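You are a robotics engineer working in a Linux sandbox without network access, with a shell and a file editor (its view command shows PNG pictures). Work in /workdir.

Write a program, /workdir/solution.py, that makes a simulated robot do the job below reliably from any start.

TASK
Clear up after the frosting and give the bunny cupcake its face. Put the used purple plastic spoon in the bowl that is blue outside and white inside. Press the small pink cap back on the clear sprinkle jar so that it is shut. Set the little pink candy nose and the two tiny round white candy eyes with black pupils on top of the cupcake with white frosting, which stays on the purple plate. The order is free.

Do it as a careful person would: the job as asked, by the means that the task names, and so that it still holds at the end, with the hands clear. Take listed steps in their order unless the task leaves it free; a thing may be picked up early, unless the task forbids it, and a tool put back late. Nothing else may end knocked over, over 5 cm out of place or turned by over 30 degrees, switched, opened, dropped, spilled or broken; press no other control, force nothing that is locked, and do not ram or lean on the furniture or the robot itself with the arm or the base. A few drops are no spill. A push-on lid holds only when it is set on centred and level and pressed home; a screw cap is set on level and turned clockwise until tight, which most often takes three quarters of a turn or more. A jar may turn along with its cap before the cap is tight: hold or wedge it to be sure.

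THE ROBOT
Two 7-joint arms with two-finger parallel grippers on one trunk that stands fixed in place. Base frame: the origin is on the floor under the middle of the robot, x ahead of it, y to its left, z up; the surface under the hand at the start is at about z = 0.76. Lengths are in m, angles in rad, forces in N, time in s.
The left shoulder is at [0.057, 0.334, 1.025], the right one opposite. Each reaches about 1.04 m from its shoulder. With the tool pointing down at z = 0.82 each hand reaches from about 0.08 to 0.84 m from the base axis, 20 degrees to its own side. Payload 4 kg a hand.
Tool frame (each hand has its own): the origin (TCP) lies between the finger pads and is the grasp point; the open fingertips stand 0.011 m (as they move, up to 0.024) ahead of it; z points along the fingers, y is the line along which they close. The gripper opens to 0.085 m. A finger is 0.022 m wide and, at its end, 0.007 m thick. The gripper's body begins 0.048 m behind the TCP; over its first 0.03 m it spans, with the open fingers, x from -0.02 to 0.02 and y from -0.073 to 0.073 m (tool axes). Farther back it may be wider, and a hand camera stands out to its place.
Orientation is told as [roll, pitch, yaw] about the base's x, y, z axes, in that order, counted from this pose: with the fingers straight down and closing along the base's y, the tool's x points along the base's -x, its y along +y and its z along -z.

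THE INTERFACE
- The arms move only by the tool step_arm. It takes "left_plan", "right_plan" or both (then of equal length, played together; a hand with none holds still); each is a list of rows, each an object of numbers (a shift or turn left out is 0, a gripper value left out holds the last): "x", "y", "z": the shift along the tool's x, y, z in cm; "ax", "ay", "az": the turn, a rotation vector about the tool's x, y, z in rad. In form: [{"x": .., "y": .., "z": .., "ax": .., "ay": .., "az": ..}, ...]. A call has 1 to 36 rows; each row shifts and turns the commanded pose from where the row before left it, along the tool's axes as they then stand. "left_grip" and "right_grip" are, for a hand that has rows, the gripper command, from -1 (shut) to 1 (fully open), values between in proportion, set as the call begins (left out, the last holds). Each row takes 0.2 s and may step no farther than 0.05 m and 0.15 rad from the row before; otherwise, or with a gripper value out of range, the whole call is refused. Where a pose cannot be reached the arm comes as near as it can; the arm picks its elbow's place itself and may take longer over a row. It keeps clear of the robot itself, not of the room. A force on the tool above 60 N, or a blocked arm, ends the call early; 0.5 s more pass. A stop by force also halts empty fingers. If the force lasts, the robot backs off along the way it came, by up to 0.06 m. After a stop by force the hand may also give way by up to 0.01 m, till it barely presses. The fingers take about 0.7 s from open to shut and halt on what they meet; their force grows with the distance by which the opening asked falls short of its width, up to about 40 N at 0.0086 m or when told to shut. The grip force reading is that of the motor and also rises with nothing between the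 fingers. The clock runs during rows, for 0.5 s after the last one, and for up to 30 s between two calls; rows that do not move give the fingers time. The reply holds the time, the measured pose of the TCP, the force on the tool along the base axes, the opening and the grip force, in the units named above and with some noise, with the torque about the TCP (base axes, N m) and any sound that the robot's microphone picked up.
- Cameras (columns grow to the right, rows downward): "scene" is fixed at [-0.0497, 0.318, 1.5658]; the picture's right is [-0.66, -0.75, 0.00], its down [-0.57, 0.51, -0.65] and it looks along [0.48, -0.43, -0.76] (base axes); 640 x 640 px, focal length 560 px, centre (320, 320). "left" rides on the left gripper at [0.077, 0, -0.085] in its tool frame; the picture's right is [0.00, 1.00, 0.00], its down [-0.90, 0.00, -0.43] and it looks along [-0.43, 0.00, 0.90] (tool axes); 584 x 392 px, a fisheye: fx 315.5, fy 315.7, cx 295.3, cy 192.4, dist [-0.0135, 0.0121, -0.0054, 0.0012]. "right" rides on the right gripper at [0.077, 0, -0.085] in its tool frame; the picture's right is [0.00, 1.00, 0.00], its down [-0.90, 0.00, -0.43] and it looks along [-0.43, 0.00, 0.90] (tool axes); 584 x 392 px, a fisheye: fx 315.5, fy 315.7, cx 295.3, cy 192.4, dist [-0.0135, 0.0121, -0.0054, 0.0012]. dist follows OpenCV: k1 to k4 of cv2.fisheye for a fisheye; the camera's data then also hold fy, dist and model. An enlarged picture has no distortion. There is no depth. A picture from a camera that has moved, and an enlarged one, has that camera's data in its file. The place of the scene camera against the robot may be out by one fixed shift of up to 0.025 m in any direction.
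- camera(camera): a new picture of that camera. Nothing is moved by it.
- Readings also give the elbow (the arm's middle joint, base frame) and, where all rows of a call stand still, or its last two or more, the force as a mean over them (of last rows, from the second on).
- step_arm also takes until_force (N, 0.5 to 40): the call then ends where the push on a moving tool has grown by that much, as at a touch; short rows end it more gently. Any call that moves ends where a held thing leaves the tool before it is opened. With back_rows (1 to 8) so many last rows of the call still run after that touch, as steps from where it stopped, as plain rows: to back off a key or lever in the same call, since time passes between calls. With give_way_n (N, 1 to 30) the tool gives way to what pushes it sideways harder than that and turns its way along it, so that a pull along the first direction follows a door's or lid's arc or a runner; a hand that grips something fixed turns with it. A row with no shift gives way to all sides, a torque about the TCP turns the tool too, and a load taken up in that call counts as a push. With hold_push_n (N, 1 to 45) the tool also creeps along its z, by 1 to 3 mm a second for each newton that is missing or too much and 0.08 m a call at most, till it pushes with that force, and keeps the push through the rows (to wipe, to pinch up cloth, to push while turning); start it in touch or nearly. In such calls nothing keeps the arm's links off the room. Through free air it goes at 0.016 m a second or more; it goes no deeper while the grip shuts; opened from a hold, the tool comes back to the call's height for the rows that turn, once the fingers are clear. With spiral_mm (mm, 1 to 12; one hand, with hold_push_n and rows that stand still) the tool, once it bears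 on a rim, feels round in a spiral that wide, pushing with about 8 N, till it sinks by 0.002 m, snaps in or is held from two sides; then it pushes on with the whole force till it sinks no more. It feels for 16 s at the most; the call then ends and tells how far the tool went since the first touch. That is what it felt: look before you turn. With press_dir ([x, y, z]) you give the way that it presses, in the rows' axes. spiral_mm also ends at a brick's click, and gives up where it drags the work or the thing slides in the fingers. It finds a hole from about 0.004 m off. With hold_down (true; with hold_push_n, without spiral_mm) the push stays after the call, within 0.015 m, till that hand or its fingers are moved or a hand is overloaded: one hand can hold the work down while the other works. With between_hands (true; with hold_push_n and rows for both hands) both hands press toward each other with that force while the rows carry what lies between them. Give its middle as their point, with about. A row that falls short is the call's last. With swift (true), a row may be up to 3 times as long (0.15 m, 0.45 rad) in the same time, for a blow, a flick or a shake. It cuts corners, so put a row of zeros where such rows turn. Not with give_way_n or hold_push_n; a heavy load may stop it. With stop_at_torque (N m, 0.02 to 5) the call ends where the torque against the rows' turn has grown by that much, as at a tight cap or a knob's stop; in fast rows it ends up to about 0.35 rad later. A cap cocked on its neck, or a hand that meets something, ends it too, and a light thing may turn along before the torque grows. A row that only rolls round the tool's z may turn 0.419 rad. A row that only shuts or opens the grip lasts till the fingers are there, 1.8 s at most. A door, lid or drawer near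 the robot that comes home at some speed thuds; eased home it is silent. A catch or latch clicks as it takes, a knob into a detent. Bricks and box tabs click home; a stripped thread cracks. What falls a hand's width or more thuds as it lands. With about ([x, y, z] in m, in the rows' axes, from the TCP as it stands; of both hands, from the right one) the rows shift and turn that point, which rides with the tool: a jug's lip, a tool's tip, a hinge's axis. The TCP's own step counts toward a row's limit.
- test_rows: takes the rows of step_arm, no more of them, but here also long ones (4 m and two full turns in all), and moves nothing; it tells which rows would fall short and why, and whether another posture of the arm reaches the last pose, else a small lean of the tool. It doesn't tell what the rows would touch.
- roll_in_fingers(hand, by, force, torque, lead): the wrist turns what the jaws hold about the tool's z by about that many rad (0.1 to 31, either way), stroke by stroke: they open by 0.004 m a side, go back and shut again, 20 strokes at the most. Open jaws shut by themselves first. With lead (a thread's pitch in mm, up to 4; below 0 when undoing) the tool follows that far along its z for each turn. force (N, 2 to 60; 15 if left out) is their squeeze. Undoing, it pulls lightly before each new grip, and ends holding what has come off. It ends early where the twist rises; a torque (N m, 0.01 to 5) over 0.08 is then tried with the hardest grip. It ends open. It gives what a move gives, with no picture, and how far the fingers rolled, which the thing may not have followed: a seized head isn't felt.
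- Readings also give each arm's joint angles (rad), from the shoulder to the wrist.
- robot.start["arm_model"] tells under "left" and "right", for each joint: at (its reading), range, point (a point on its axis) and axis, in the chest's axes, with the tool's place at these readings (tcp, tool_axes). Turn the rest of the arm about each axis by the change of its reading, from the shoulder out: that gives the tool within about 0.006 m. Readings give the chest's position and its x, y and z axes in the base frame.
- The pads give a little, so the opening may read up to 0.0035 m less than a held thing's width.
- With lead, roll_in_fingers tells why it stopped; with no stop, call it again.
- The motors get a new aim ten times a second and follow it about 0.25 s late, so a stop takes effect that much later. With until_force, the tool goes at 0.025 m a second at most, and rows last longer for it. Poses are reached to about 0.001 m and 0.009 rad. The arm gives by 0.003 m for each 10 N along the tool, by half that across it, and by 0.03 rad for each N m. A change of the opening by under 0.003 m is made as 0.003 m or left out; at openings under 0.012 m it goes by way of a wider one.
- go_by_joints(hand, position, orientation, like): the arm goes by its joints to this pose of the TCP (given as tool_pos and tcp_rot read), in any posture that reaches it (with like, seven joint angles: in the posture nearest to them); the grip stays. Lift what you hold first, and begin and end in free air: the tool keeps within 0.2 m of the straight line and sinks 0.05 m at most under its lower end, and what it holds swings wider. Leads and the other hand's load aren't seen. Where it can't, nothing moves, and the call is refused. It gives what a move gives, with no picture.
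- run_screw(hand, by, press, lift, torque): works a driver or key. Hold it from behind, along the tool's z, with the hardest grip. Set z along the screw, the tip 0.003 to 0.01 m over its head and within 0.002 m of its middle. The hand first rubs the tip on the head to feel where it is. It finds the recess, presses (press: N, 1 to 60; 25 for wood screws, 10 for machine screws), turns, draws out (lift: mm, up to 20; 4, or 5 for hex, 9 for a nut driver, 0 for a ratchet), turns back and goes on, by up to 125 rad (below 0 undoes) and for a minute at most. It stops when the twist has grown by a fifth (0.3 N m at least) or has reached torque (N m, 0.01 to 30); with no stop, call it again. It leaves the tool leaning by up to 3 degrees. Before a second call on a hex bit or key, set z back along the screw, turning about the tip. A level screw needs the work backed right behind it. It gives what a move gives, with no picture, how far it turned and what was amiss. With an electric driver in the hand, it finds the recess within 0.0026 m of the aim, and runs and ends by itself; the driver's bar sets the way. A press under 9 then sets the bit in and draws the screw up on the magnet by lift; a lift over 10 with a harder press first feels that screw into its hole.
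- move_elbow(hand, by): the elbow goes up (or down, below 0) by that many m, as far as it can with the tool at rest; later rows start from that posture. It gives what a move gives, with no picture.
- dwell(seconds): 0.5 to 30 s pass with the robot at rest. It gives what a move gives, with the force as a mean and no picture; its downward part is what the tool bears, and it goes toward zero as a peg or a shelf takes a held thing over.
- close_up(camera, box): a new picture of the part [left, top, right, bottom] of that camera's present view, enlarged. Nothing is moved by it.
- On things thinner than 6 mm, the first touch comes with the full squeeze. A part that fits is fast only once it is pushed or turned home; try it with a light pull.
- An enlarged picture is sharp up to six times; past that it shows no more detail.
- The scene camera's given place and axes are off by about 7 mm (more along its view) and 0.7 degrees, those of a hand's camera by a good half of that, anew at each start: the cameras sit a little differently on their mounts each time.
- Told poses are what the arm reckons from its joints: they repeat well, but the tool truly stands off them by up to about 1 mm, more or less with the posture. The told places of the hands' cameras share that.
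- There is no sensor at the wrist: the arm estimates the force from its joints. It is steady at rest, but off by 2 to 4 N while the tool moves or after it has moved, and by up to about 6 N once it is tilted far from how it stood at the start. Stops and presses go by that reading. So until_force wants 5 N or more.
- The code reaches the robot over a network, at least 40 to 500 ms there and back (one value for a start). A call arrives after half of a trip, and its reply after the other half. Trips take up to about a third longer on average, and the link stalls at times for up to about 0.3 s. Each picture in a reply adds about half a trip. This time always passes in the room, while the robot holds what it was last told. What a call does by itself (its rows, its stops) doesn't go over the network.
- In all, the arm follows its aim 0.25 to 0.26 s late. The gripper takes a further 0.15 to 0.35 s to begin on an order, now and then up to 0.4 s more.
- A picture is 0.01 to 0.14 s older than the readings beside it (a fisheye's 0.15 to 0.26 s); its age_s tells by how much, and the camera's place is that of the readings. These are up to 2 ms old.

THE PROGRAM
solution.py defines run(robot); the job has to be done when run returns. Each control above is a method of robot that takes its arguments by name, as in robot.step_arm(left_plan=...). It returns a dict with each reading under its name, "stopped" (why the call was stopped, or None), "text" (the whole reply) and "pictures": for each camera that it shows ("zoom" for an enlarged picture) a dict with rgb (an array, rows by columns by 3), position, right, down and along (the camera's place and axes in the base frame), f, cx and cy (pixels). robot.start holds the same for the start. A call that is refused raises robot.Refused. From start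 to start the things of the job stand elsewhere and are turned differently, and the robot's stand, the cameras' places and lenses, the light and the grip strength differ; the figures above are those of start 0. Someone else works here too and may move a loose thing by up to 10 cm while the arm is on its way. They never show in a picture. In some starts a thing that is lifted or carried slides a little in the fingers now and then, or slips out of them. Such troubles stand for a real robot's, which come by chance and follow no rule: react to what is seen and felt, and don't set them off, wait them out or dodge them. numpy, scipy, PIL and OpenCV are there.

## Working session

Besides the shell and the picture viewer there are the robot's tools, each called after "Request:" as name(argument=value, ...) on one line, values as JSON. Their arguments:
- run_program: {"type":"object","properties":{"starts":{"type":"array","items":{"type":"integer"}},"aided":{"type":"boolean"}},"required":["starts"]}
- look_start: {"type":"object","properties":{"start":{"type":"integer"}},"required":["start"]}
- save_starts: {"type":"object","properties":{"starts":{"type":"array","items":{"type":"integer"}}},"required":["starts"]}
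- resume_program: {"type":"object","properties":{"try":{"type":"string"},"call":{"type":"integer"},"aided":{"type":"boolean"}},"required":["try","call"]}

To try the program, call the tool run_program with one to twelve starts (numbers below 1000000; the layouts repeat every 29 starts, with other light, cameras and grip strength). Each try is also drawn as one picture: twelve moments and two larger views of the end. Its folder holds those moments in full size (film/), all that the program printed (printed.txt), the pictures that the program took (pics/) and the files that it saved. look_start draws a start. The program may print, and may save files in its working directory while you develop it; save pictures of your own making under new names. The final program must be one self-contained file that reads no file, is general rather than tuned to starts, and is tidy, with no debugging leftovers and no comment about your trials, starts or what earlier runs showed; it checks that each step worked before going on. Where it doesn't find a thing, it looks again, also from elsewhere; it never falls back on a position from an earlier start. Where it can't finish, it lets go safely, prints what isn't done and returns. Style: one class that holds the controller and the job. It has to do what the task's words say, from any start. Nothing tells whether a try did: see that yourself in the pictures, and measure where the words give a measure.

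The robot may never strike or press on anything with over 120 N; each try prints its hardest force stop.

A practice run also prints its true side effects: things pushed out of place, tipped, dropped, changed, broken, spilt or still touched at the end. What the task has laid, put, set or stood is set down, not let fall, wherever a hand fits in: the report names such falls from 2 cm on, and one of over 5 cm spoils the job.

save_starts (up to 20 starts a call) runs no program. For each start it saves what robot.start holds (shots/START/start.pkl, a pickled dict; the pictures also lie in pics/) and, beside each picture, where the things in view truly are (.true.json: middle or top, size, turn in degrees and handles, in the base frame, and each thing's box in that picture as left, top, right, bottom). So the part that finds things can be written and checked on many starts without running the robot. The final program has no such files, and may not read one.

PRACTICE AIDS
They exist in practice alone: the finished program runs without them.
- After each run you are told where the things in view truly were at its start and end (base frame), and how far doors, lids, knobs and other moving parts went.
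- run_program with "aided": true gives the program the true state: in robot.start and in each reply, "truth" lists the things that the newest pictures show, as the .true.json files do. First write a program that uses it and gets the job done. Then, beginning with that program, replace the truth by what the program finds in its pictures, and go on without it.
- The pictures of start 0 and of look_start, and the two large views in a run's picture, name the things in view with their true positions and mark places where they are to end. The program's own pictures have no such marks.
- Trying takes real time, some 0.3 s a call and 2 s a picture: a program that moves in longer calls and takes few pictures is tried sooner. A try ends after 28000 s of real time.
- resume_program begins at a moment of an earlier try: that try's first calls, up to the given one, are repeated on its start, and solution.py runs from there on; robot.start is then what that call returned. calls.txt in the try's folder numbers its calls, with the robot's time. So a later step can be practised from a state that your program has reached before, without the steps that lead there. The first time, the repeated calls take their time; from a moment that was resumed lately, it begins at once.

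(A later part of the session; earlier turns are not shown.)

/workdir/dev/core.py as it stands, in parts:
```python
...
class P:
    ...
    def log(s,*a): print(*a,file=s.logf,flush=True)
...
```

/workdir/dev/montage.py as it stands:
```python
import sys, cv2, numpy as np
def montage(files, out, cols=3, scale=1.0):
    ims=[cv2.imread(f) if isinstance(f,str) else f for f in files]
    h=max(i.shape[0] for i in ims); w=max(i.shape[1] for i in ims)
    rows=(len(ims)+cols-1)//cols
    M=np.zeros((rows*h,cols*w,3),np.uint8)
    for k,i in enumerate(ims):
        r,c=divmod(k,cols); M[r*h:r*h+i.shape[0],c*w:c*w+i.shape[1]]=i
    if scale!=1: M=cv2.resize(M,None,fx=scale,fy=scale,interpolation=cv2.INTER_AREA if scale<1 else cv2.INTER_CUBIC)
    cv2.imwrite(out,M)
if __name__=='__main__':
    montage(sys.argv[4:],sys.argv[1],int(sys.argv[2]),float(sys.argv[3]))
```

View /workdir/tmp/m2.png

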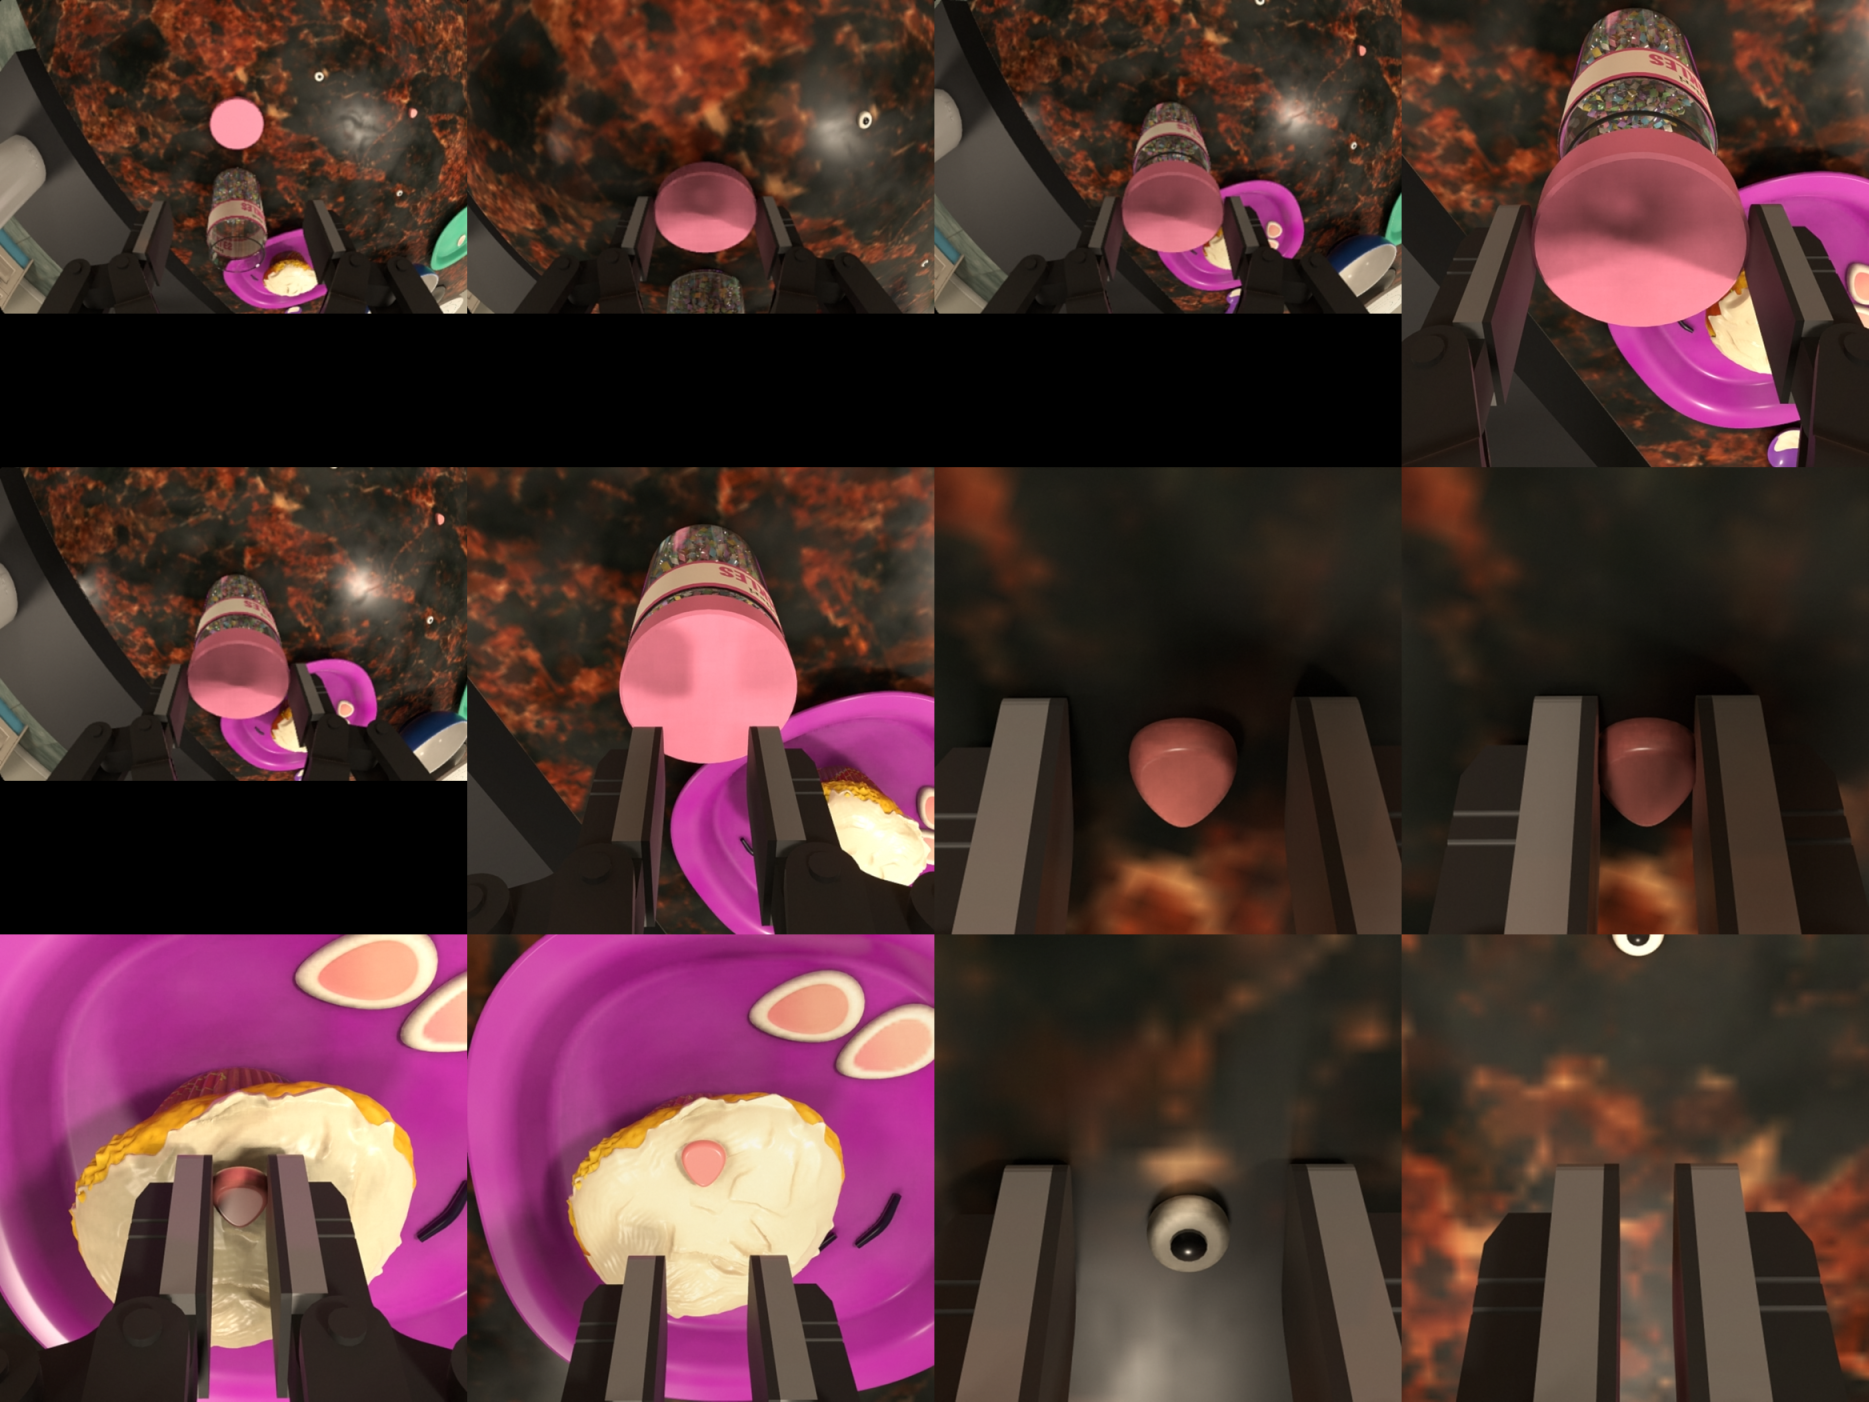

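View /workdir/tmp/m3.png

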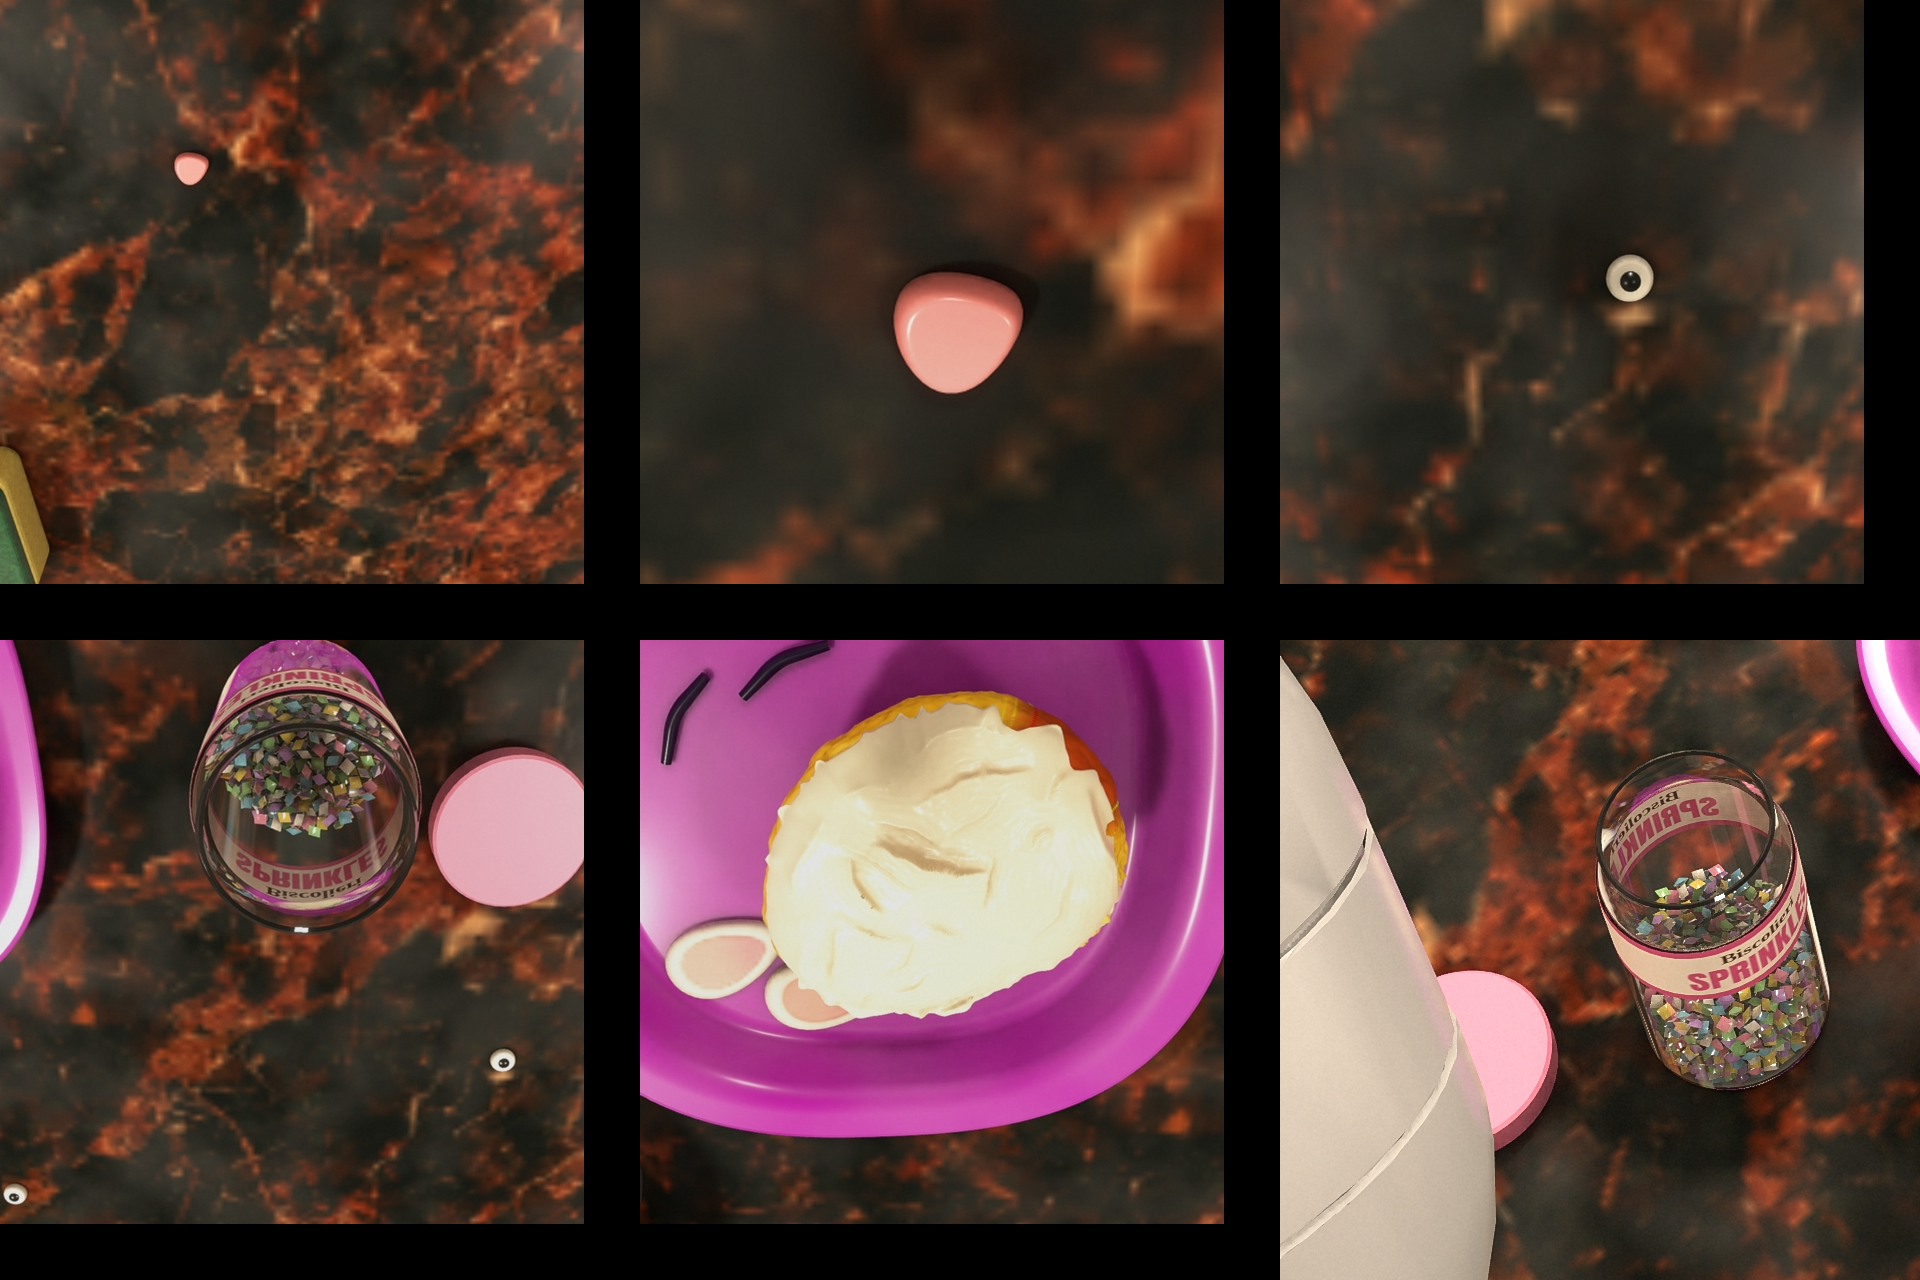

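```bash
mkdir -p /workdir/src && cd /workdir/src && cat > 00_head.py <<'E'
"""Shut the sprinkle jar, give the cupcake its face and put the spoon in the bowl."""
import cv2
import numpy as np
from scipy import ndimage
from scipy.optimize import least_squares, minimize
from scipy.spatial.transform import Rotation

PI = np.pi
UP = np.array([0.0, 0.0, 1.0])
HANDS = ("left", "right")
SIDE = {"left": 1.0, "right": -1.0}
TABLE = 0.76
AREA = (0.16, 0.96, -0.76, 0.64)


class CupcakeJob:
    def __init__(self, robot):
        self.robot = robot
        self.state = robot.start
        self.mount = {hand: np.zeros(6) for hand in HANDS}
        self.views = []
E
cat > 10_camera.py <<'E'

    # ---------------------------------------------------------------- cameras

    def eye_of(self, view, mount=None):
        """Place and axes (columns right, down, along) of a view, with the mount's error taken out."""
        mount = self.mount[view["hand"]] if mount is None else mount
        axes = np.column_stack([view["right"], view["down"], view["along"]])
        return view["position"] + axes @ mount[:3], axes @ Rotation.from_rotvec(mount[3:]).as_matrix()

    @staticmethod
    def fisheye(view, angle):
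        k, s = view["dist"], angle * angle
        return angle * (1 + s * (k[0] + s * (k[1] + s * (k[2] + s * k[3]))))

    def pixels(self, view, points):
        place, axes = self.eye_of(view)
        x, y, z = np.moveaxis(((points - place) @ axes).astype(np.float32), -1, 0)
        if "dist" in view:
            off = np.hypot(x, y) + 1e-9
            scale = self.fisheye(view, np.minimum(np.arctan2(off, z), 1.4)) / off
        else:
            scale = 1 / np.maximum(z, 1e-6)
        return np.stack([view["cx"] + view["f"] * x * scale,
                         view["cy"] + view.get("fy", view["f"]) * y * scale], -1).astype(np.float32)

    def rays(self, view, pixels):
        """Directions of pixels in the camera's own axes."""
        x = (pixels[..., 0] - view["cx"]) / view["f"]
        y = (pixels[..., 1] - view["cy"]) / view.get("fy", view["f"])
        if "dist" not in view:
            return np.stack([x, y, np.ones_like(x)], -1)
        off = np.hypot(x, y) + 1e-9
        angle = off.copy()
        for _ in range(4):
            angle += off - self.fisheye(view, angle)
        return np.stack([np.sin(angle) * x / off, np.sin(angle) * y / off, np.cos(angle)], -1)

    def on_plane(self, view, rays, z, mount=None):
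        place, axes = self.eye_of(view, mount)
        way = rays @ axes.T
        return place + way * ((z - place[2]) / np.minimum(way[..., 2:], -1e-3))

    @staticmethod
    def sample(image, pixels):
        flat = pixels if pixels.ndim == 3 else pixels.reshape(1, -1, 2)
        out = cv2.remap(image, flat, None, cv2.INTER_LINEAR)
        return out.reshape(pixels.shape[:-1] + image.shape[2:])

    @staticmethod
    def grid(bounds, step, z):
        """Points of a level map; its rows run along the base's x, its columns along y."""
        x, y = np.meshgrid(np.arange(bounds[0], bounds[1] + step / 2, step),
                           np.arange(bounds[2], bounds[3] + step / 2, step), indexing="ij")
        return np.stack([x, y, np.full_like(x, z)], -1)

    @staticmethod
    def around(point, half):
        return point[0] - half, point[0] + half, point[1] - half, point[1] + half

    def unroll(self, view, points, layer="rgb"):
        """What a view shows at these points, and where the hand leaves it in sight."""
        pixels = self.pixels(view, points)
        return self.sample(view[layer], pixels), self.sample(view["clear"], pixels) > 250

    @staticmethod
    def reach(width):
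        """How far the fingertips stand ahead of the TCP."""
        return float(np.interp(width, [0, 0.021, 0.04, 0.054, 0.068, 0.085],
                               [0.0239, 0.0243, 0.0228, 0.0205, 0.0175, 0.0114]))

    def hand_boxes(self, width):
        """The hand as boxes (low and high corner) in its tool frame; the fingers come first."""
        half, tip = width / 2, self.reach(width)
        boxes = []
        for low, high in (([-0.011, half, tip - 0.038], [0.011, half + 0.007, tip]),
                          ([-0.013, half + 0.006, tip - 0.045], [0.013, half + 0.0135, tip - 0.006]),
                          ([-0.019, min(half, 0.02), tip - 0.062], [0.019, half + 0.033, tip - 0.040])):
            boxes += [(low, high), ([low[0], -high[1], low[2]], [high[0], -low[1], high[2]])]
        boxes += [([-0.021, -0.060, -0.056], [0.021, 0.060, -0.036]),
                  ([-0.021, -0.073, -0.095], [0.021, 0.073, -0.052]),
                  ([-0.040, -0.040, -0.200], [0.040, 0.040, -0.093]),
                  ([-0.055, -0.018, -0.200], [-0.030, 0.018, -0.082]),
                  ([0.030, -0.017, -0.200], [0.099, 0.017, -0.081]),
                  ([0.030, -0.046, -0.200], [0.078, 0.046, -0.133])]
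        return np.array(boxes)

    def clear_mask(self, view):
        """255 where the camera looks past its own fingers."""
        rows, cols = view["rgb"].shape[:2]
        pixels = np.stack(np.meshgrid(np.arange(1.5, cols, 4), np.arange(1.5, rows, 4)), -1)
        place, axes = self.eye_of(view)
        tcp, turn = view["tool"]
        way = self.rays(view, pixels) @ (turn.T @ axes).T + 1e-9
        origin = turn.T @ (place - tcp)
        margin = 0.001 if self.mount[view["hand"]].any() else 0.007
        clear = np.ones(way.shape[:2], bool)
        for low, high in self.hand_boxes(view["width"])[:8]:
            a, b = (low - margin - origin) / way, (high + margin - origin) / way
            clear &= np.minimum(a, b).max(-1) > np.maximum(a, b).min(-1)
        return cv2.resize(clear.astype(np.uint8) * 255, (cols, rows), interpolation=cv2.INTER_NEAREST)

    def table_matches(self, views, slack):
        """Patches of the table's pattern seen in two views, as {(view, view): (rays, rays)}."""
        step, half = 0.0015, 13
        points = self.grid(AREA, step, TABLE)
        wide = half + slack
        maps = []
        for view in views:
            rgb, seen = self.unroll(view, points)
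            grey = np.log(rgb.astype(np.float32) @ np.float32([0.5, 0.3, 0.2]) + 20)
            whole = cv2.erode(seen.astype(np.uint8), np.ones((2 * wide + 1,) * 2, np.uint8), borderValue=0)
            maps.append((cv2.GaussianBlur(grey, (0, 0), 0.7) - cv2.GaussianBlur(grey, (0, 0), 4), whole))
        places = np.array([self.eye_of(view)[0] for view in views])
        pairs = {}
        for r in range(wide, points.shape[0] - wide, 22):
            for c in range(wide, points.shape[1] - wide, 22):
                far = np.linalg.norm(places - points[r, c], axis=1)
                good = [i for i in np.argsort(far) if maps[i][1][r, c] and far[i] < 0.52]
                for j in good[1:]:
                    patch = maps[good[0]][0][r - half:r + half + 1, c - half:c + half + 1]
                    if np.percentile(np.abs(patch), 40) < 0.015:
                        break
                    fit = cv2.matchTemplate(maps[j][0][r - wide:r + wide + 1, c - wide:c + wide + 1],
                                            patch, cv2.TM_CCOEFF_NORMED)
                    peak = self.peak(fit)
                    if fit.max() > 0.7 and 0 < min(peak) and max(peak) < 2 * slack:
                        shift = np.append((peak - slack) * step, 0)
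                        pairs.setdefault((good[0], j), []).append((points[r, c], points[r, c] + shift))
        return {pair: [self.rays(views[i], self.pixels(views[i], np.array(spots)[:, k]).astype(float))
                       for k, i in enumerate(pair)] for pair, spots in pairs.items()}

    @staticmethod
    def peak(score):
        """Row and column of a map's highest point, between its cells."""
        r, c = np.unravel_index(np.argmax(score), score.shape)
        spot = np.array([r, c], float)
        if 0 < r < score.shape[0] - 1 and 0 < c < score.shape[1] - 1:
            for k, (a, b, d) in enumerate((score[r - 1:r + 2, c], score[r, c - 1:c + 2])):
                spot[k] += 0.5 * (a - d) / min(a - 2 * b + d, -1e-9)
        return spot

    def calibrate(self, views):
        """Finds how the hand cameras sit on their mounts: all views must agree on the table's pattern."""
        def misses(guess):
            mounts = dict(zip(HANDS, guess.reshape(2, 6)))
            out = [(guess.reshape(4, 3) / [[0.004], [0.007]] [:1] * [[1], [0.57], [1], [0.57]]).ravel()]
            for pair, rays in matches.items():
                a, b = (self.on_plane(views[i], ray, TABLE, mounts[views[i]["hand"]])
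                        for i, ray in zip(pair, rays))
                out.append((a - b)[:, :2].ravel() / 0.001)
            return np.concatenate(out)

        for slack, losses in ((14, ("soft_l1", "cauchy")), (3, ("cauchy",))):
            matches = self.table_matches(views, slack)
            guess = np.concatenate([self.mount[hand] for hand in HANDS])
            for loss in losses:
                guess = least_squares(misses, guess, loss=loss, x_scale=0.005).x
            self.mount = dict(zip(HANDS, guess.reshape(2, 6)))
            for view in views:
                view["clear"] = self.clear_mask(view)
        return misses(guess)[12:]
E
cd /workdir && cat > dev/off.py <<'E'
import sys,pickle,glob,time,importlib.util,numpy as np,cv2
sys.path.insert(0,'/workdir/dev')
from montage import montage
def load_code():
    src=''.join(open(f).read() for f in sorted(glob.glob('/workdir/src/[0-8]*.py')))
    open('/workdir/tmp/job.py','w').write(src)
    spec=importlib.util.spec_from_file_location('job','/workdir/tmp/job.py'); m=importlib.util.module_from_spec(spec); spec.loader.exec_module(m); return m
M=load_code()
class Fake: 
    start=pickle.load(open('/workdir/shots/0/start.pkl','rb'))
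RUNS=['005_start29','005_start3','005_start12']+['011_start%d'%i for i in (31,4,34,35,7,11,42,44)]
def load(run):
    V=pickle.load(open('/workdir/runs/%s/views.pkl'%run,'rb'))
    j=M.CupcakeJob(Fake)
    return j,V
def truth(V,name):
    out=[]
    for v in V:
        for t in v.get('truth') or []:
            if t['name']==name and all(np.linalg.norm(np.array(t['centre'])-o['centre'])>0.004 for o in out): out.append(t)
    return out
E
cat > dev/t_cal.py <<'E'
from off import *
ims=[];cal={}
for run in RUNS:
    j,V=load(run); S=[v for v in V if v['tag']=='survey' or (run.startswith('005') and 'dist' in v and v['hand']!='scene')]
    for v in S: v['clear']=j.clear_mask(v)
    t=time.time(); r=j.calibrate(S)
    cal[run]=j.mount
    print(run,len(S),'n',len(r)//2,'med %.2f'%np.median(np.abs(r)),'%.1fs'%(time.time()-t),*[np.round(j.mount[h]*1000,1) for h in M.HANDS])
    for v in V:
        if v['tag']=='fingers':
            im=v['rgb'][...,::-1].copy(); p,R=v['tool']
            for lo,hi in j.hand_boxes(v['width'])[:2]:
                for y in (lo[1],hi[1]):
                    P=np.array([[hi[0],y,lo[2]],[hi[0],y,hi[2]],[lo[0],y,hi[2]]])@R.T+p
                    cv2.polylines(im,[np.round(j.pixels(v,P)).astype(np.int32)],False,(0,255,0),1)
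            ims.append(im[100:420])
pickle.dump(cal,open('/workdir/tmp/cal.pkl','wb'))
montage(ims,'/workdir/tmp/m1.png',4,0.8)
E
cd dev && python t_cal.py
```

```text
005_start29 10 n 820 med 0.24 1.5s [-0.9 -5.9  1.9 -5.5  4.6  4.1] [ 4.4 -2.1 -4.2 -2.4 -6.3 -3.1]
005_start3 10 n 693 med 0.48 1.4s [ -2.5   0.2  -6.1  -5.8 -10.5   4.6] [ 2.6 -0.2 -5.4 -3.3  4.6  0.8]
005_start12 10 n 816 med 0.40 1.4s [ 3.4 -1.8  5.2 -3.3  2.5  2.5] [-1.5  0.9 -1.4  0.2 10.7  5.5]
011_start31 10 n 771 med 0.21 1.4s [ 3.2  0.7  8.1 -3.2 -7.2 -2.8] [-5.4 -1.2  9.8 -1.5 -2.3  0.1]
011_start4 10 n 834 med 0.36 1.4s [ 0.9 -4.5 -2.   1.4  2.9  8.3] [ 3.9 -1.3  3.  -5.4 -2.9  7.5]
011_start34 10 n 823 med 0.42 1.4s [ 1.2 -3.7  9.6 -3.9  0.8  1.4] [-1.4 -0.3  1.1  7.   3.3 -0.5]
011_start35 10 n 778 med 0.41 1.2s [ 0.6 -0.3 -2.1  1.5  3.6  4.1] [ -1.6   1.7 -11.3   0.4   6.2 -11.2]
011_start7 10 n 780 med 0.26 1.3s [ 1.1 -0.5  2.5 -0.1  1.8 -2.8] [-0.4  0.2  3.8 -5.9 10.7  6.6]
011_start11 10 n 829 med 0.50 1.7s [ 1.9 -0.1  8.1 -5.1 -1.9 -1.7] [-1.8 -3.3 -2.8 -7.6 -5.5 -0.8]
011_start42 10 n 745 med 0.37 1.3s [ 0.3  3.3 -4.6  2.  -3.4 -8.9] [ 0.1  1.6  4.7 -1.9  5.6  2.5]
011_start44 10 n 780 med 0.31 1.3s [-0.2 -1.2  7.2 -4.4  5.  -8.8] [-0.1  5.2 -0.3 -7.6 -4.3 -1.4]
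```

View /workdir/tmp/m1.png

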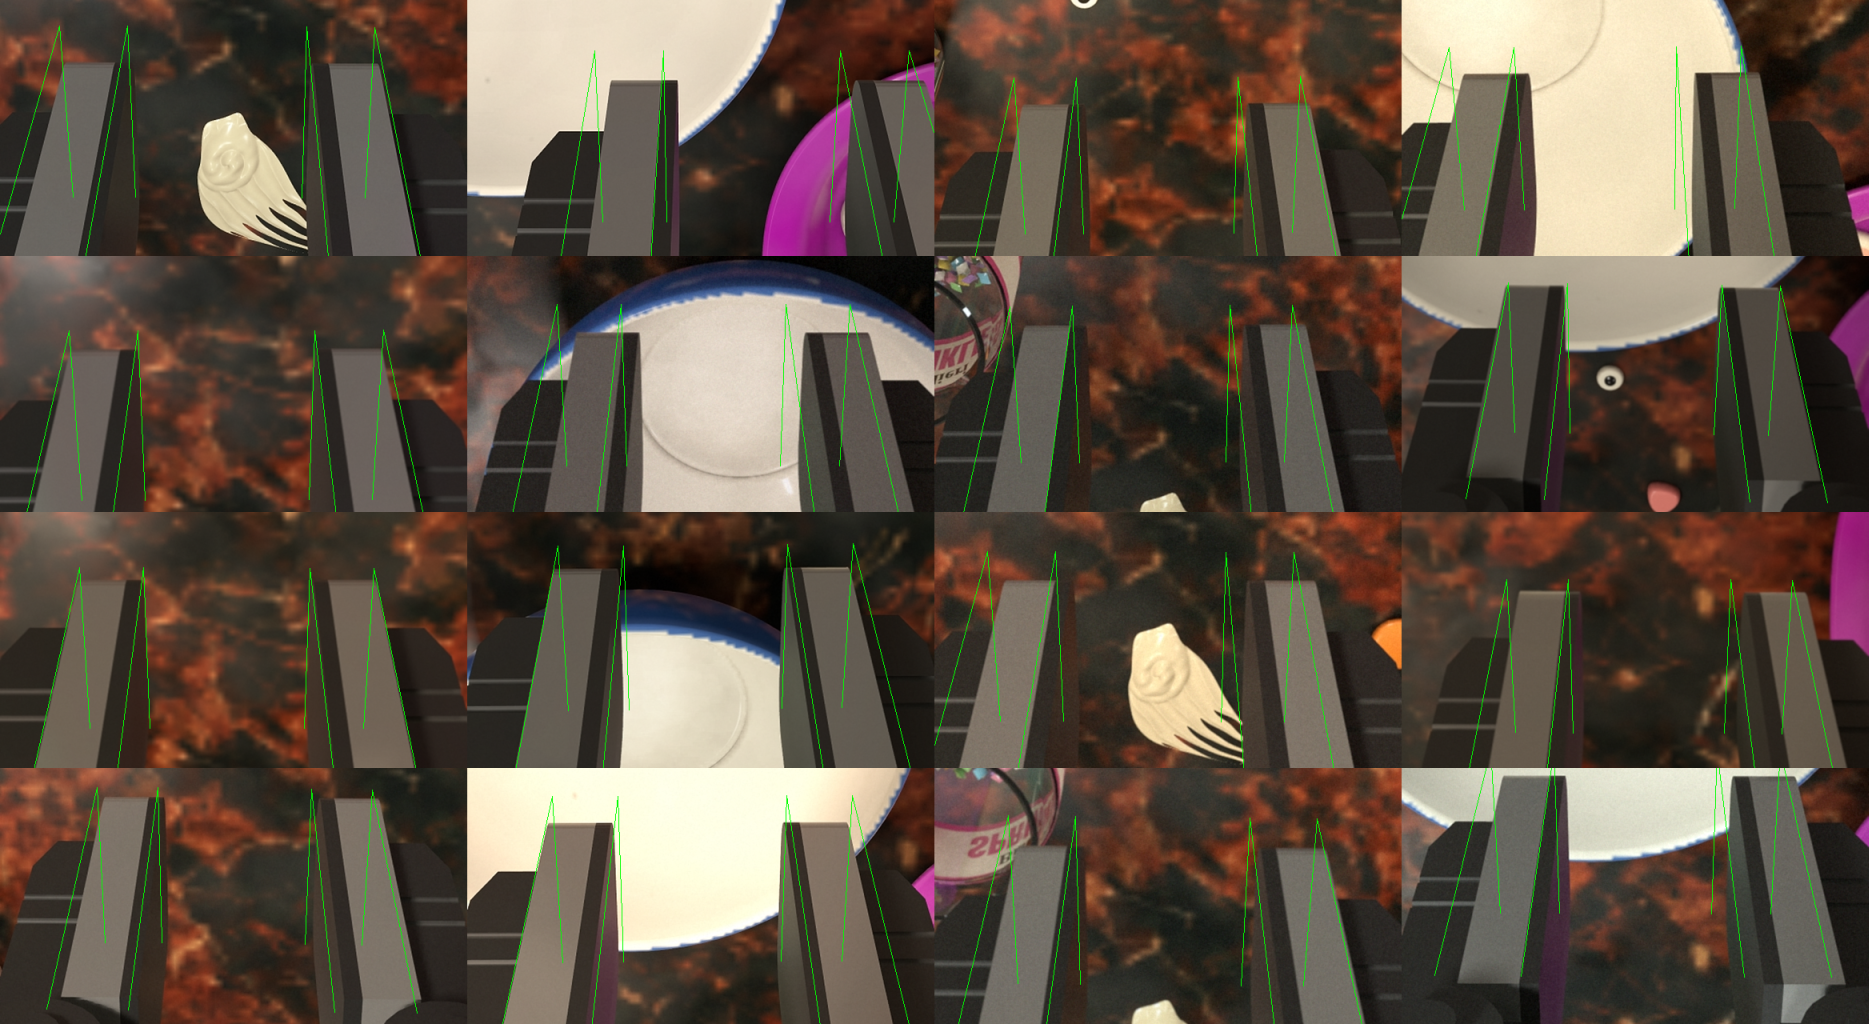

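```bash
cd /workdir/dev && cat > t_fing.py <<'E'
from off import *
cal=pickle.load(open('/workdir/tmp/cal.pkl','rb')); ims=[]
for run in RUNS[3:]:
    j,V=load(run); j.mount=cal[run]
    for v in V:
        if v['tag']=='fingers':
            p,R=v['tool']; z,y=np.meshgrid(np.arange(0.032,-0.022,-0.0001),np.arange(-0.024,0.024,0.0001),indexing='ij')
            P=np.stack([z*0+0.011,y,z],-1)@R.T+p
            im=j.sample(v['rgb'],j.pixels(v,P)); ims.append(im[...,::-1].copy())
            g=im.astype(float).mean(2); prof=g[140:300].mean(0); d=np.gradient(prof)
            e=[np.round(y[0,i]*1000,1) for i in range(2,478) if abs(d[i])>2.5 and abs(d[i])>=abs(d[i-2:i+3]).max()]
            rows=np.r_[g[:,90:120].T,g[:,360:390].T]; dz=np.median(np.abs(np.gradient(rows,axis=1)),0)
            print(run,v['hand'],v['width'],e,[np.round(z[i,0]*1000,1) for i in range(3,536) if dz[i]>2 and dz[i]>=dz[i-3:i+4].max()])
montage(ims,'/workdir/tmp/m1.png',6,0.65)
E
python t_fing.py | sed 's/np.float64//g'
```

```text
011_start31 left 0.0185 [(-14.8), (-9.9), (-0.9), (3.1), (9.5), (11.1), (15.9)] [(17.3), (16.8), (16.3)]
011_start31 right 0.018 [(-19.9), (-19.4), (-18.9), (-18.6), (-18.2), (-14.0), (-9.1), (-7.2), (-4.2), (-3.3), (-2.0), (-1.5), (2.2), (10.2), (11.7), (14.9), (15.4), (15.8), (16.1), (17.1)] [(18.8), (18.3), (17.7), (-19.0)]
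011_start4 left 0.018 [(-21.0), (-14.4), (-9.5), (-6.7), (8.5), (9.1), (9.9), (11.5), (16.4)] [(19.0), (18.5), (17.9), (-14.5), (-19.7)]
011_start4 right 0.0175 [(-19.6), (-19.2), (-18.9), (-18.2), (-13.5), (-8.5), (-7.0), (-6.0), (-5.7), (-5.3), (-5.0), (9.8), (10.2), (10.6), (12.2), (17.2)] [(19.0), (17.9), (-14.9)]
011_start34 left 0.018 [(-15.5), (-10.5), (-8.2), (8.9), (10.4), (15.4)] [(20.9), (20.4), (19.7), (-12.7), (-16.0)]
011_start34 right 0.018 [(-23.6), (-23.2), (-22.0), (-19.1), (-13.3), (-8.4), (-6.9), (-6.5), (-6.1), (8.9), (9.4), (9.8), (10.8), (12.4), (17.2), (22.4), (23.2)] [(26.7), (26.0), (24.3), (18.5), (17.5), (-15.0)]
011_start35 left 0.0177 [(-22.9), (-22.1), (-21.6), (-21.1), (-20.5), (-20.0), (-19.2), (-18.7), (-18.2), (-17.0), (-16.1), (-13.9), (-8.8), (-6.0), (10.3), (11.9), (16.9)] [(20.2), (19.7), (19.1), (-13.7)]
011_start35 right 0.0184 [(-22.5), (-16.6), (-11.4), (-9.7), (-8.8), (-5.0), (-4.2), (-3.2), (-2.4), (8.3), (9.2), (10.8), (16.0), (21.8), (23.3), (23.7)] [(23.7), (-10.9)]
011_start7 left 0.0181 [(-23.2), (-15.9), (-10.8), (-8.1), (9.2), (10.8), (15.9), (21.7)] [(21.9), (20.7), (-12.8), (-21.4)]
011_start7 right 0.0176 [(-22.7), (-22.3), (-21.5), (-15.8), (-10.9), (-9.3), (-8.1), (6.3), (7.1), (7.4), (8.3), (9.8), (14.8), (23.0)] [(19.7), (19.2), (18.5), (-13.9)]
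011_start11 left 0.0176 [(-13.4), (-8.4), (-0.4), (3.9), (7.1), (10.8), (12.4), (17.4), (21.8), (22.5)] [(18.8), (17.7), (-14.9), (-21.0)]
011_start11 right 0.0184 [(-20.5), (-14.5), (-9.4), (10.7), (12.3), (17.5), (19.0), (22.5)] [(21.8), (21.2), (-13.0), (-21.4)]
011_start42 left 0.0176 [(-20.6), (-14.8), (-9.8), (-7.5), (9.7), (11.3), (16.4)] [(22.2), (21.1), (-12.0)]
011_start42 right 0.018 [(-23.7), (-23.3), (-22.6), (-22.0), (-21.7), (-20.7), (-20.0), (-15.8), (-11.0), (-9.4), (-8.7), (-8.1), (6.9), (7.2), (7.6), (8.3), (9.9), (14.8), (15.6), (16.2), (19.7), (20.3), (20.8)] [(18.9), (17.9), (-14.4)]
011_start44 left 0.018 [(-21.8), (-21.0), (-20.2), (-15.7), (-15.1), (-14.4), (-9.5), (-7.1), (9.8), (11.3), (16.2), (22.9)] [(19.9), (18.6), (17.5), (17.4), (-14.5), (-19.8)]
011_start44 right 0.018 [(-23.1), (-22.7), (-21.9), (-19.6), (-18.0), (-14.0), (-9.1), (-7.5), (-6.9), (-6.6), (-6.2), (9.5), (10.5), (12.1), (17.0), (22.7), (23.2)] [(18.6), (-14.6)]
```

View /workdir/tmp/m1.png

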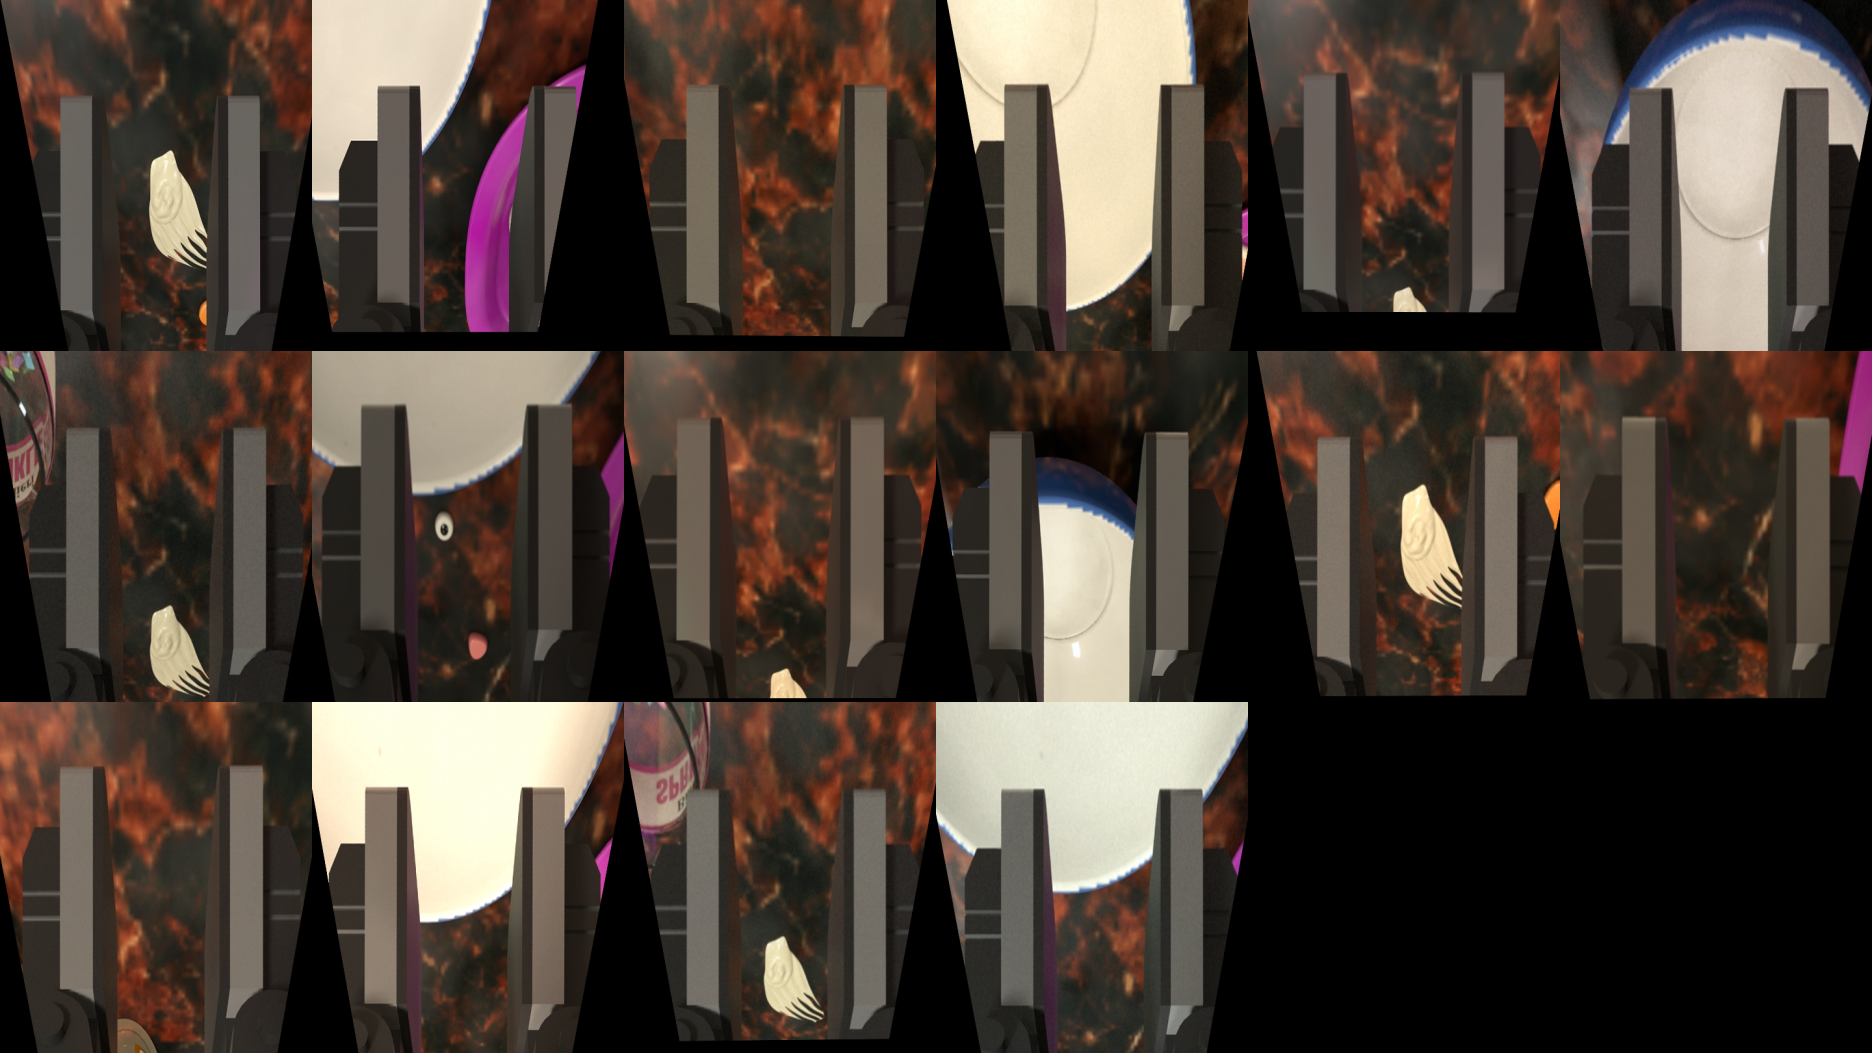

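```bash
cd /workdir/dev && cat >> off.py <<'E'
def ready(run):
    j,V=load(run); j.mount=pickle.load(open('/workdir/tmp/cal.pkl','rb'))[run]
    S=[v for v in V if v['tag']=='survey' or (run.startswith('005') and 'dist' in v and v['hand']!='scene')]
    for v in S:
        v['clear']=j.clear_mask(v)
        if hasattr(j,'prepare'): j.prepare(v)
    j.views=S
    return j,S,V
E
cat > t_col.py <<'E'
from off import *
import collections
st=collections.defaultdict(list); ims=[]; un=[]
for run in RUNS:
    j,S,V=ready(run)
    def add(name,P):
        for v in S:
            if np.linalg.norm(j.eye_of(v)[0]-P[0])>0.48: continue
            c,ok=j.unroll(v,np.array(P,float))
            if ok.all(): st[name].append(np.median(c,0))
    for t in truth(V,'jar cap'): add('cap',[np.array(t['centre'])+[0,0,0.005]])
    for t in truth(V,'candy nose'): add('nose',[np.array(t['centre'])+[0,0,0.002]])
    for t in truth(V,'candy eye'): add('eye',[np.array(t['centre'])+[0.003*np.cos(a),0.003*np.sin(a),0.001] for a in np.arange(0,6.2,.8)])
    for t in truth(V,'frosted cupcake'): add('frost',[np.array([*t['centre'][:2],0.808])+[0.015*np.cos(a),0.015*np.sin(a),0] for a in np.arange(0,6.2,.8)])
    for t in truth(V,'plastic plate'):
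        if t['centre'][0]<0.5: add('plate',[np.array([*t['centre'][:2],0.775])+[0.08*np.cos(a),0.08*np.sin(a),0] for a in np.arange(0,6.2,.8)])
    for t in truth(V,'cereal bowl'): add('bowl',[np.array([*t['centre'][:2],0.828])+[0.05*np.cos(a),0.05*np.sin(a),0] for a in np.arange(0,6.2,.8)])
    for t in truth(V,'plastic spoon'):
        a=np.radians(t['yaw']); d=np.array([np.cos(a),np.sin(a),0])
        add('spoon' if t['centre'][1]<-0.1 else 'ospoon',[np.array(t['centre'])-d*s for s in (0.02,0.03,0.04,0.05)])
    t=truth(V,'sprinkle jar')[0]; c=np.array(t['centre'])
    best=sorted(S,key=lambda v:abs(np.linalg.norm((j.eye_of(v)[0]-c)[:2])-0.17)+(not j.unroll(v,c[None])[1][0]))[:2]
    for v in best:
        e=j.eye_of(v)[0]; a0=np.arctan2(*(e-c)[[1,0]])
        z,a=np.meshgrid(np.arange(0.87,0.755,-0.0005),a0+np.arange(-1.4,1.4,0.02),indexing='ij')
        un.append(j.unroll(v,np.stack([c[0]+0.026*np.cos(a),c[1]+0.026*np.sin(a),z],-1))[0][...,::-1].copy())
for k,c in st.items():
    c=np.array(c,np.float32); h=cv2.cvtColor(c[None]/255,cv2.COLOR_RGB2HSV)[0]; h[:,0]=np.where(h[:,0]>180,h[:,0]-360,h[:,0])
    print(k,len(c),'H',np.percentile(h[:,0],[0,5,50,95,100]).round(),'S',np.percentile(h[:,1],[0,5,50,95,100]).round(2),'V',np.percentile(h[:,2],[0,5,50,95,100]).round(2))
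montage(un,'/workdir/tmp/m1.png',11,1.2)
print({t['name'] for v in V for t in v.get('truth') or []})
E
python t_col.py
```

```text
cap 49 H [-20. -19. -13.  -4.  -1.] S [0.23 0.25 0.39 0.47 0.48] V [0.64 0.81 0.95 1.   1.  ]
nose 52 H [ 6.  7. 10. 27. 41.] S [0.11 0.13 0.4  0.49 0.51] V [0.82 0.84 0.97 1.   1.  ]
eye 97 H [22. 25. 37. 60. 71.] S [0.02 0.06 0.14 0.23 0.37] V [0.5  0.54 0.74 0.91 0.94]
frost 27 H [38. 38. 45. 58. 60.] S [0.13 0.16 0.25 0.35 0.39] V [0.44 0.67 0.95 1.   1.  ]
plate 10 H [-50. -50. -43. -40. -40.] S [0.66 0.66 0.7  0.72 0.72] V [0.54 0.56 0.63 0.72 0.72]
bowl 32 H [33. 33. 39. 60. 65.] S [0.07 0.11 0.19 0.26 0.28] V [0.68 0.71 0.9  1.   1.  ]
spoon 29 H [-82. -81. -76. -67. -64.] S [0.47 0.48 0.59 0.62 0.63] V [0.42 0.5  0.66 0.79 0.81]
ospoon 29 H [26. 26. 27. 31. 33.] S [0.59 0.62 0.76 0.8  0.81] V [0.76 0.82 0.93 1.   1.  ]
{'candy nose', 'turntable platter', 'frosted cupcake', 'golden syrup bottle', 'cereal bowl', 'sponge', 'sprinkle jar', 'plain cupcake in a blue case', 'candy eye', 'jar cap', 'golden syrup bottle flip lid', 'cake turntable', 'sugar bunny ear', 'plastic spoon', 'plastic plate', 'liquorice whisker', 'plain cupcake in a yellow case', 'ramekin'}
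```

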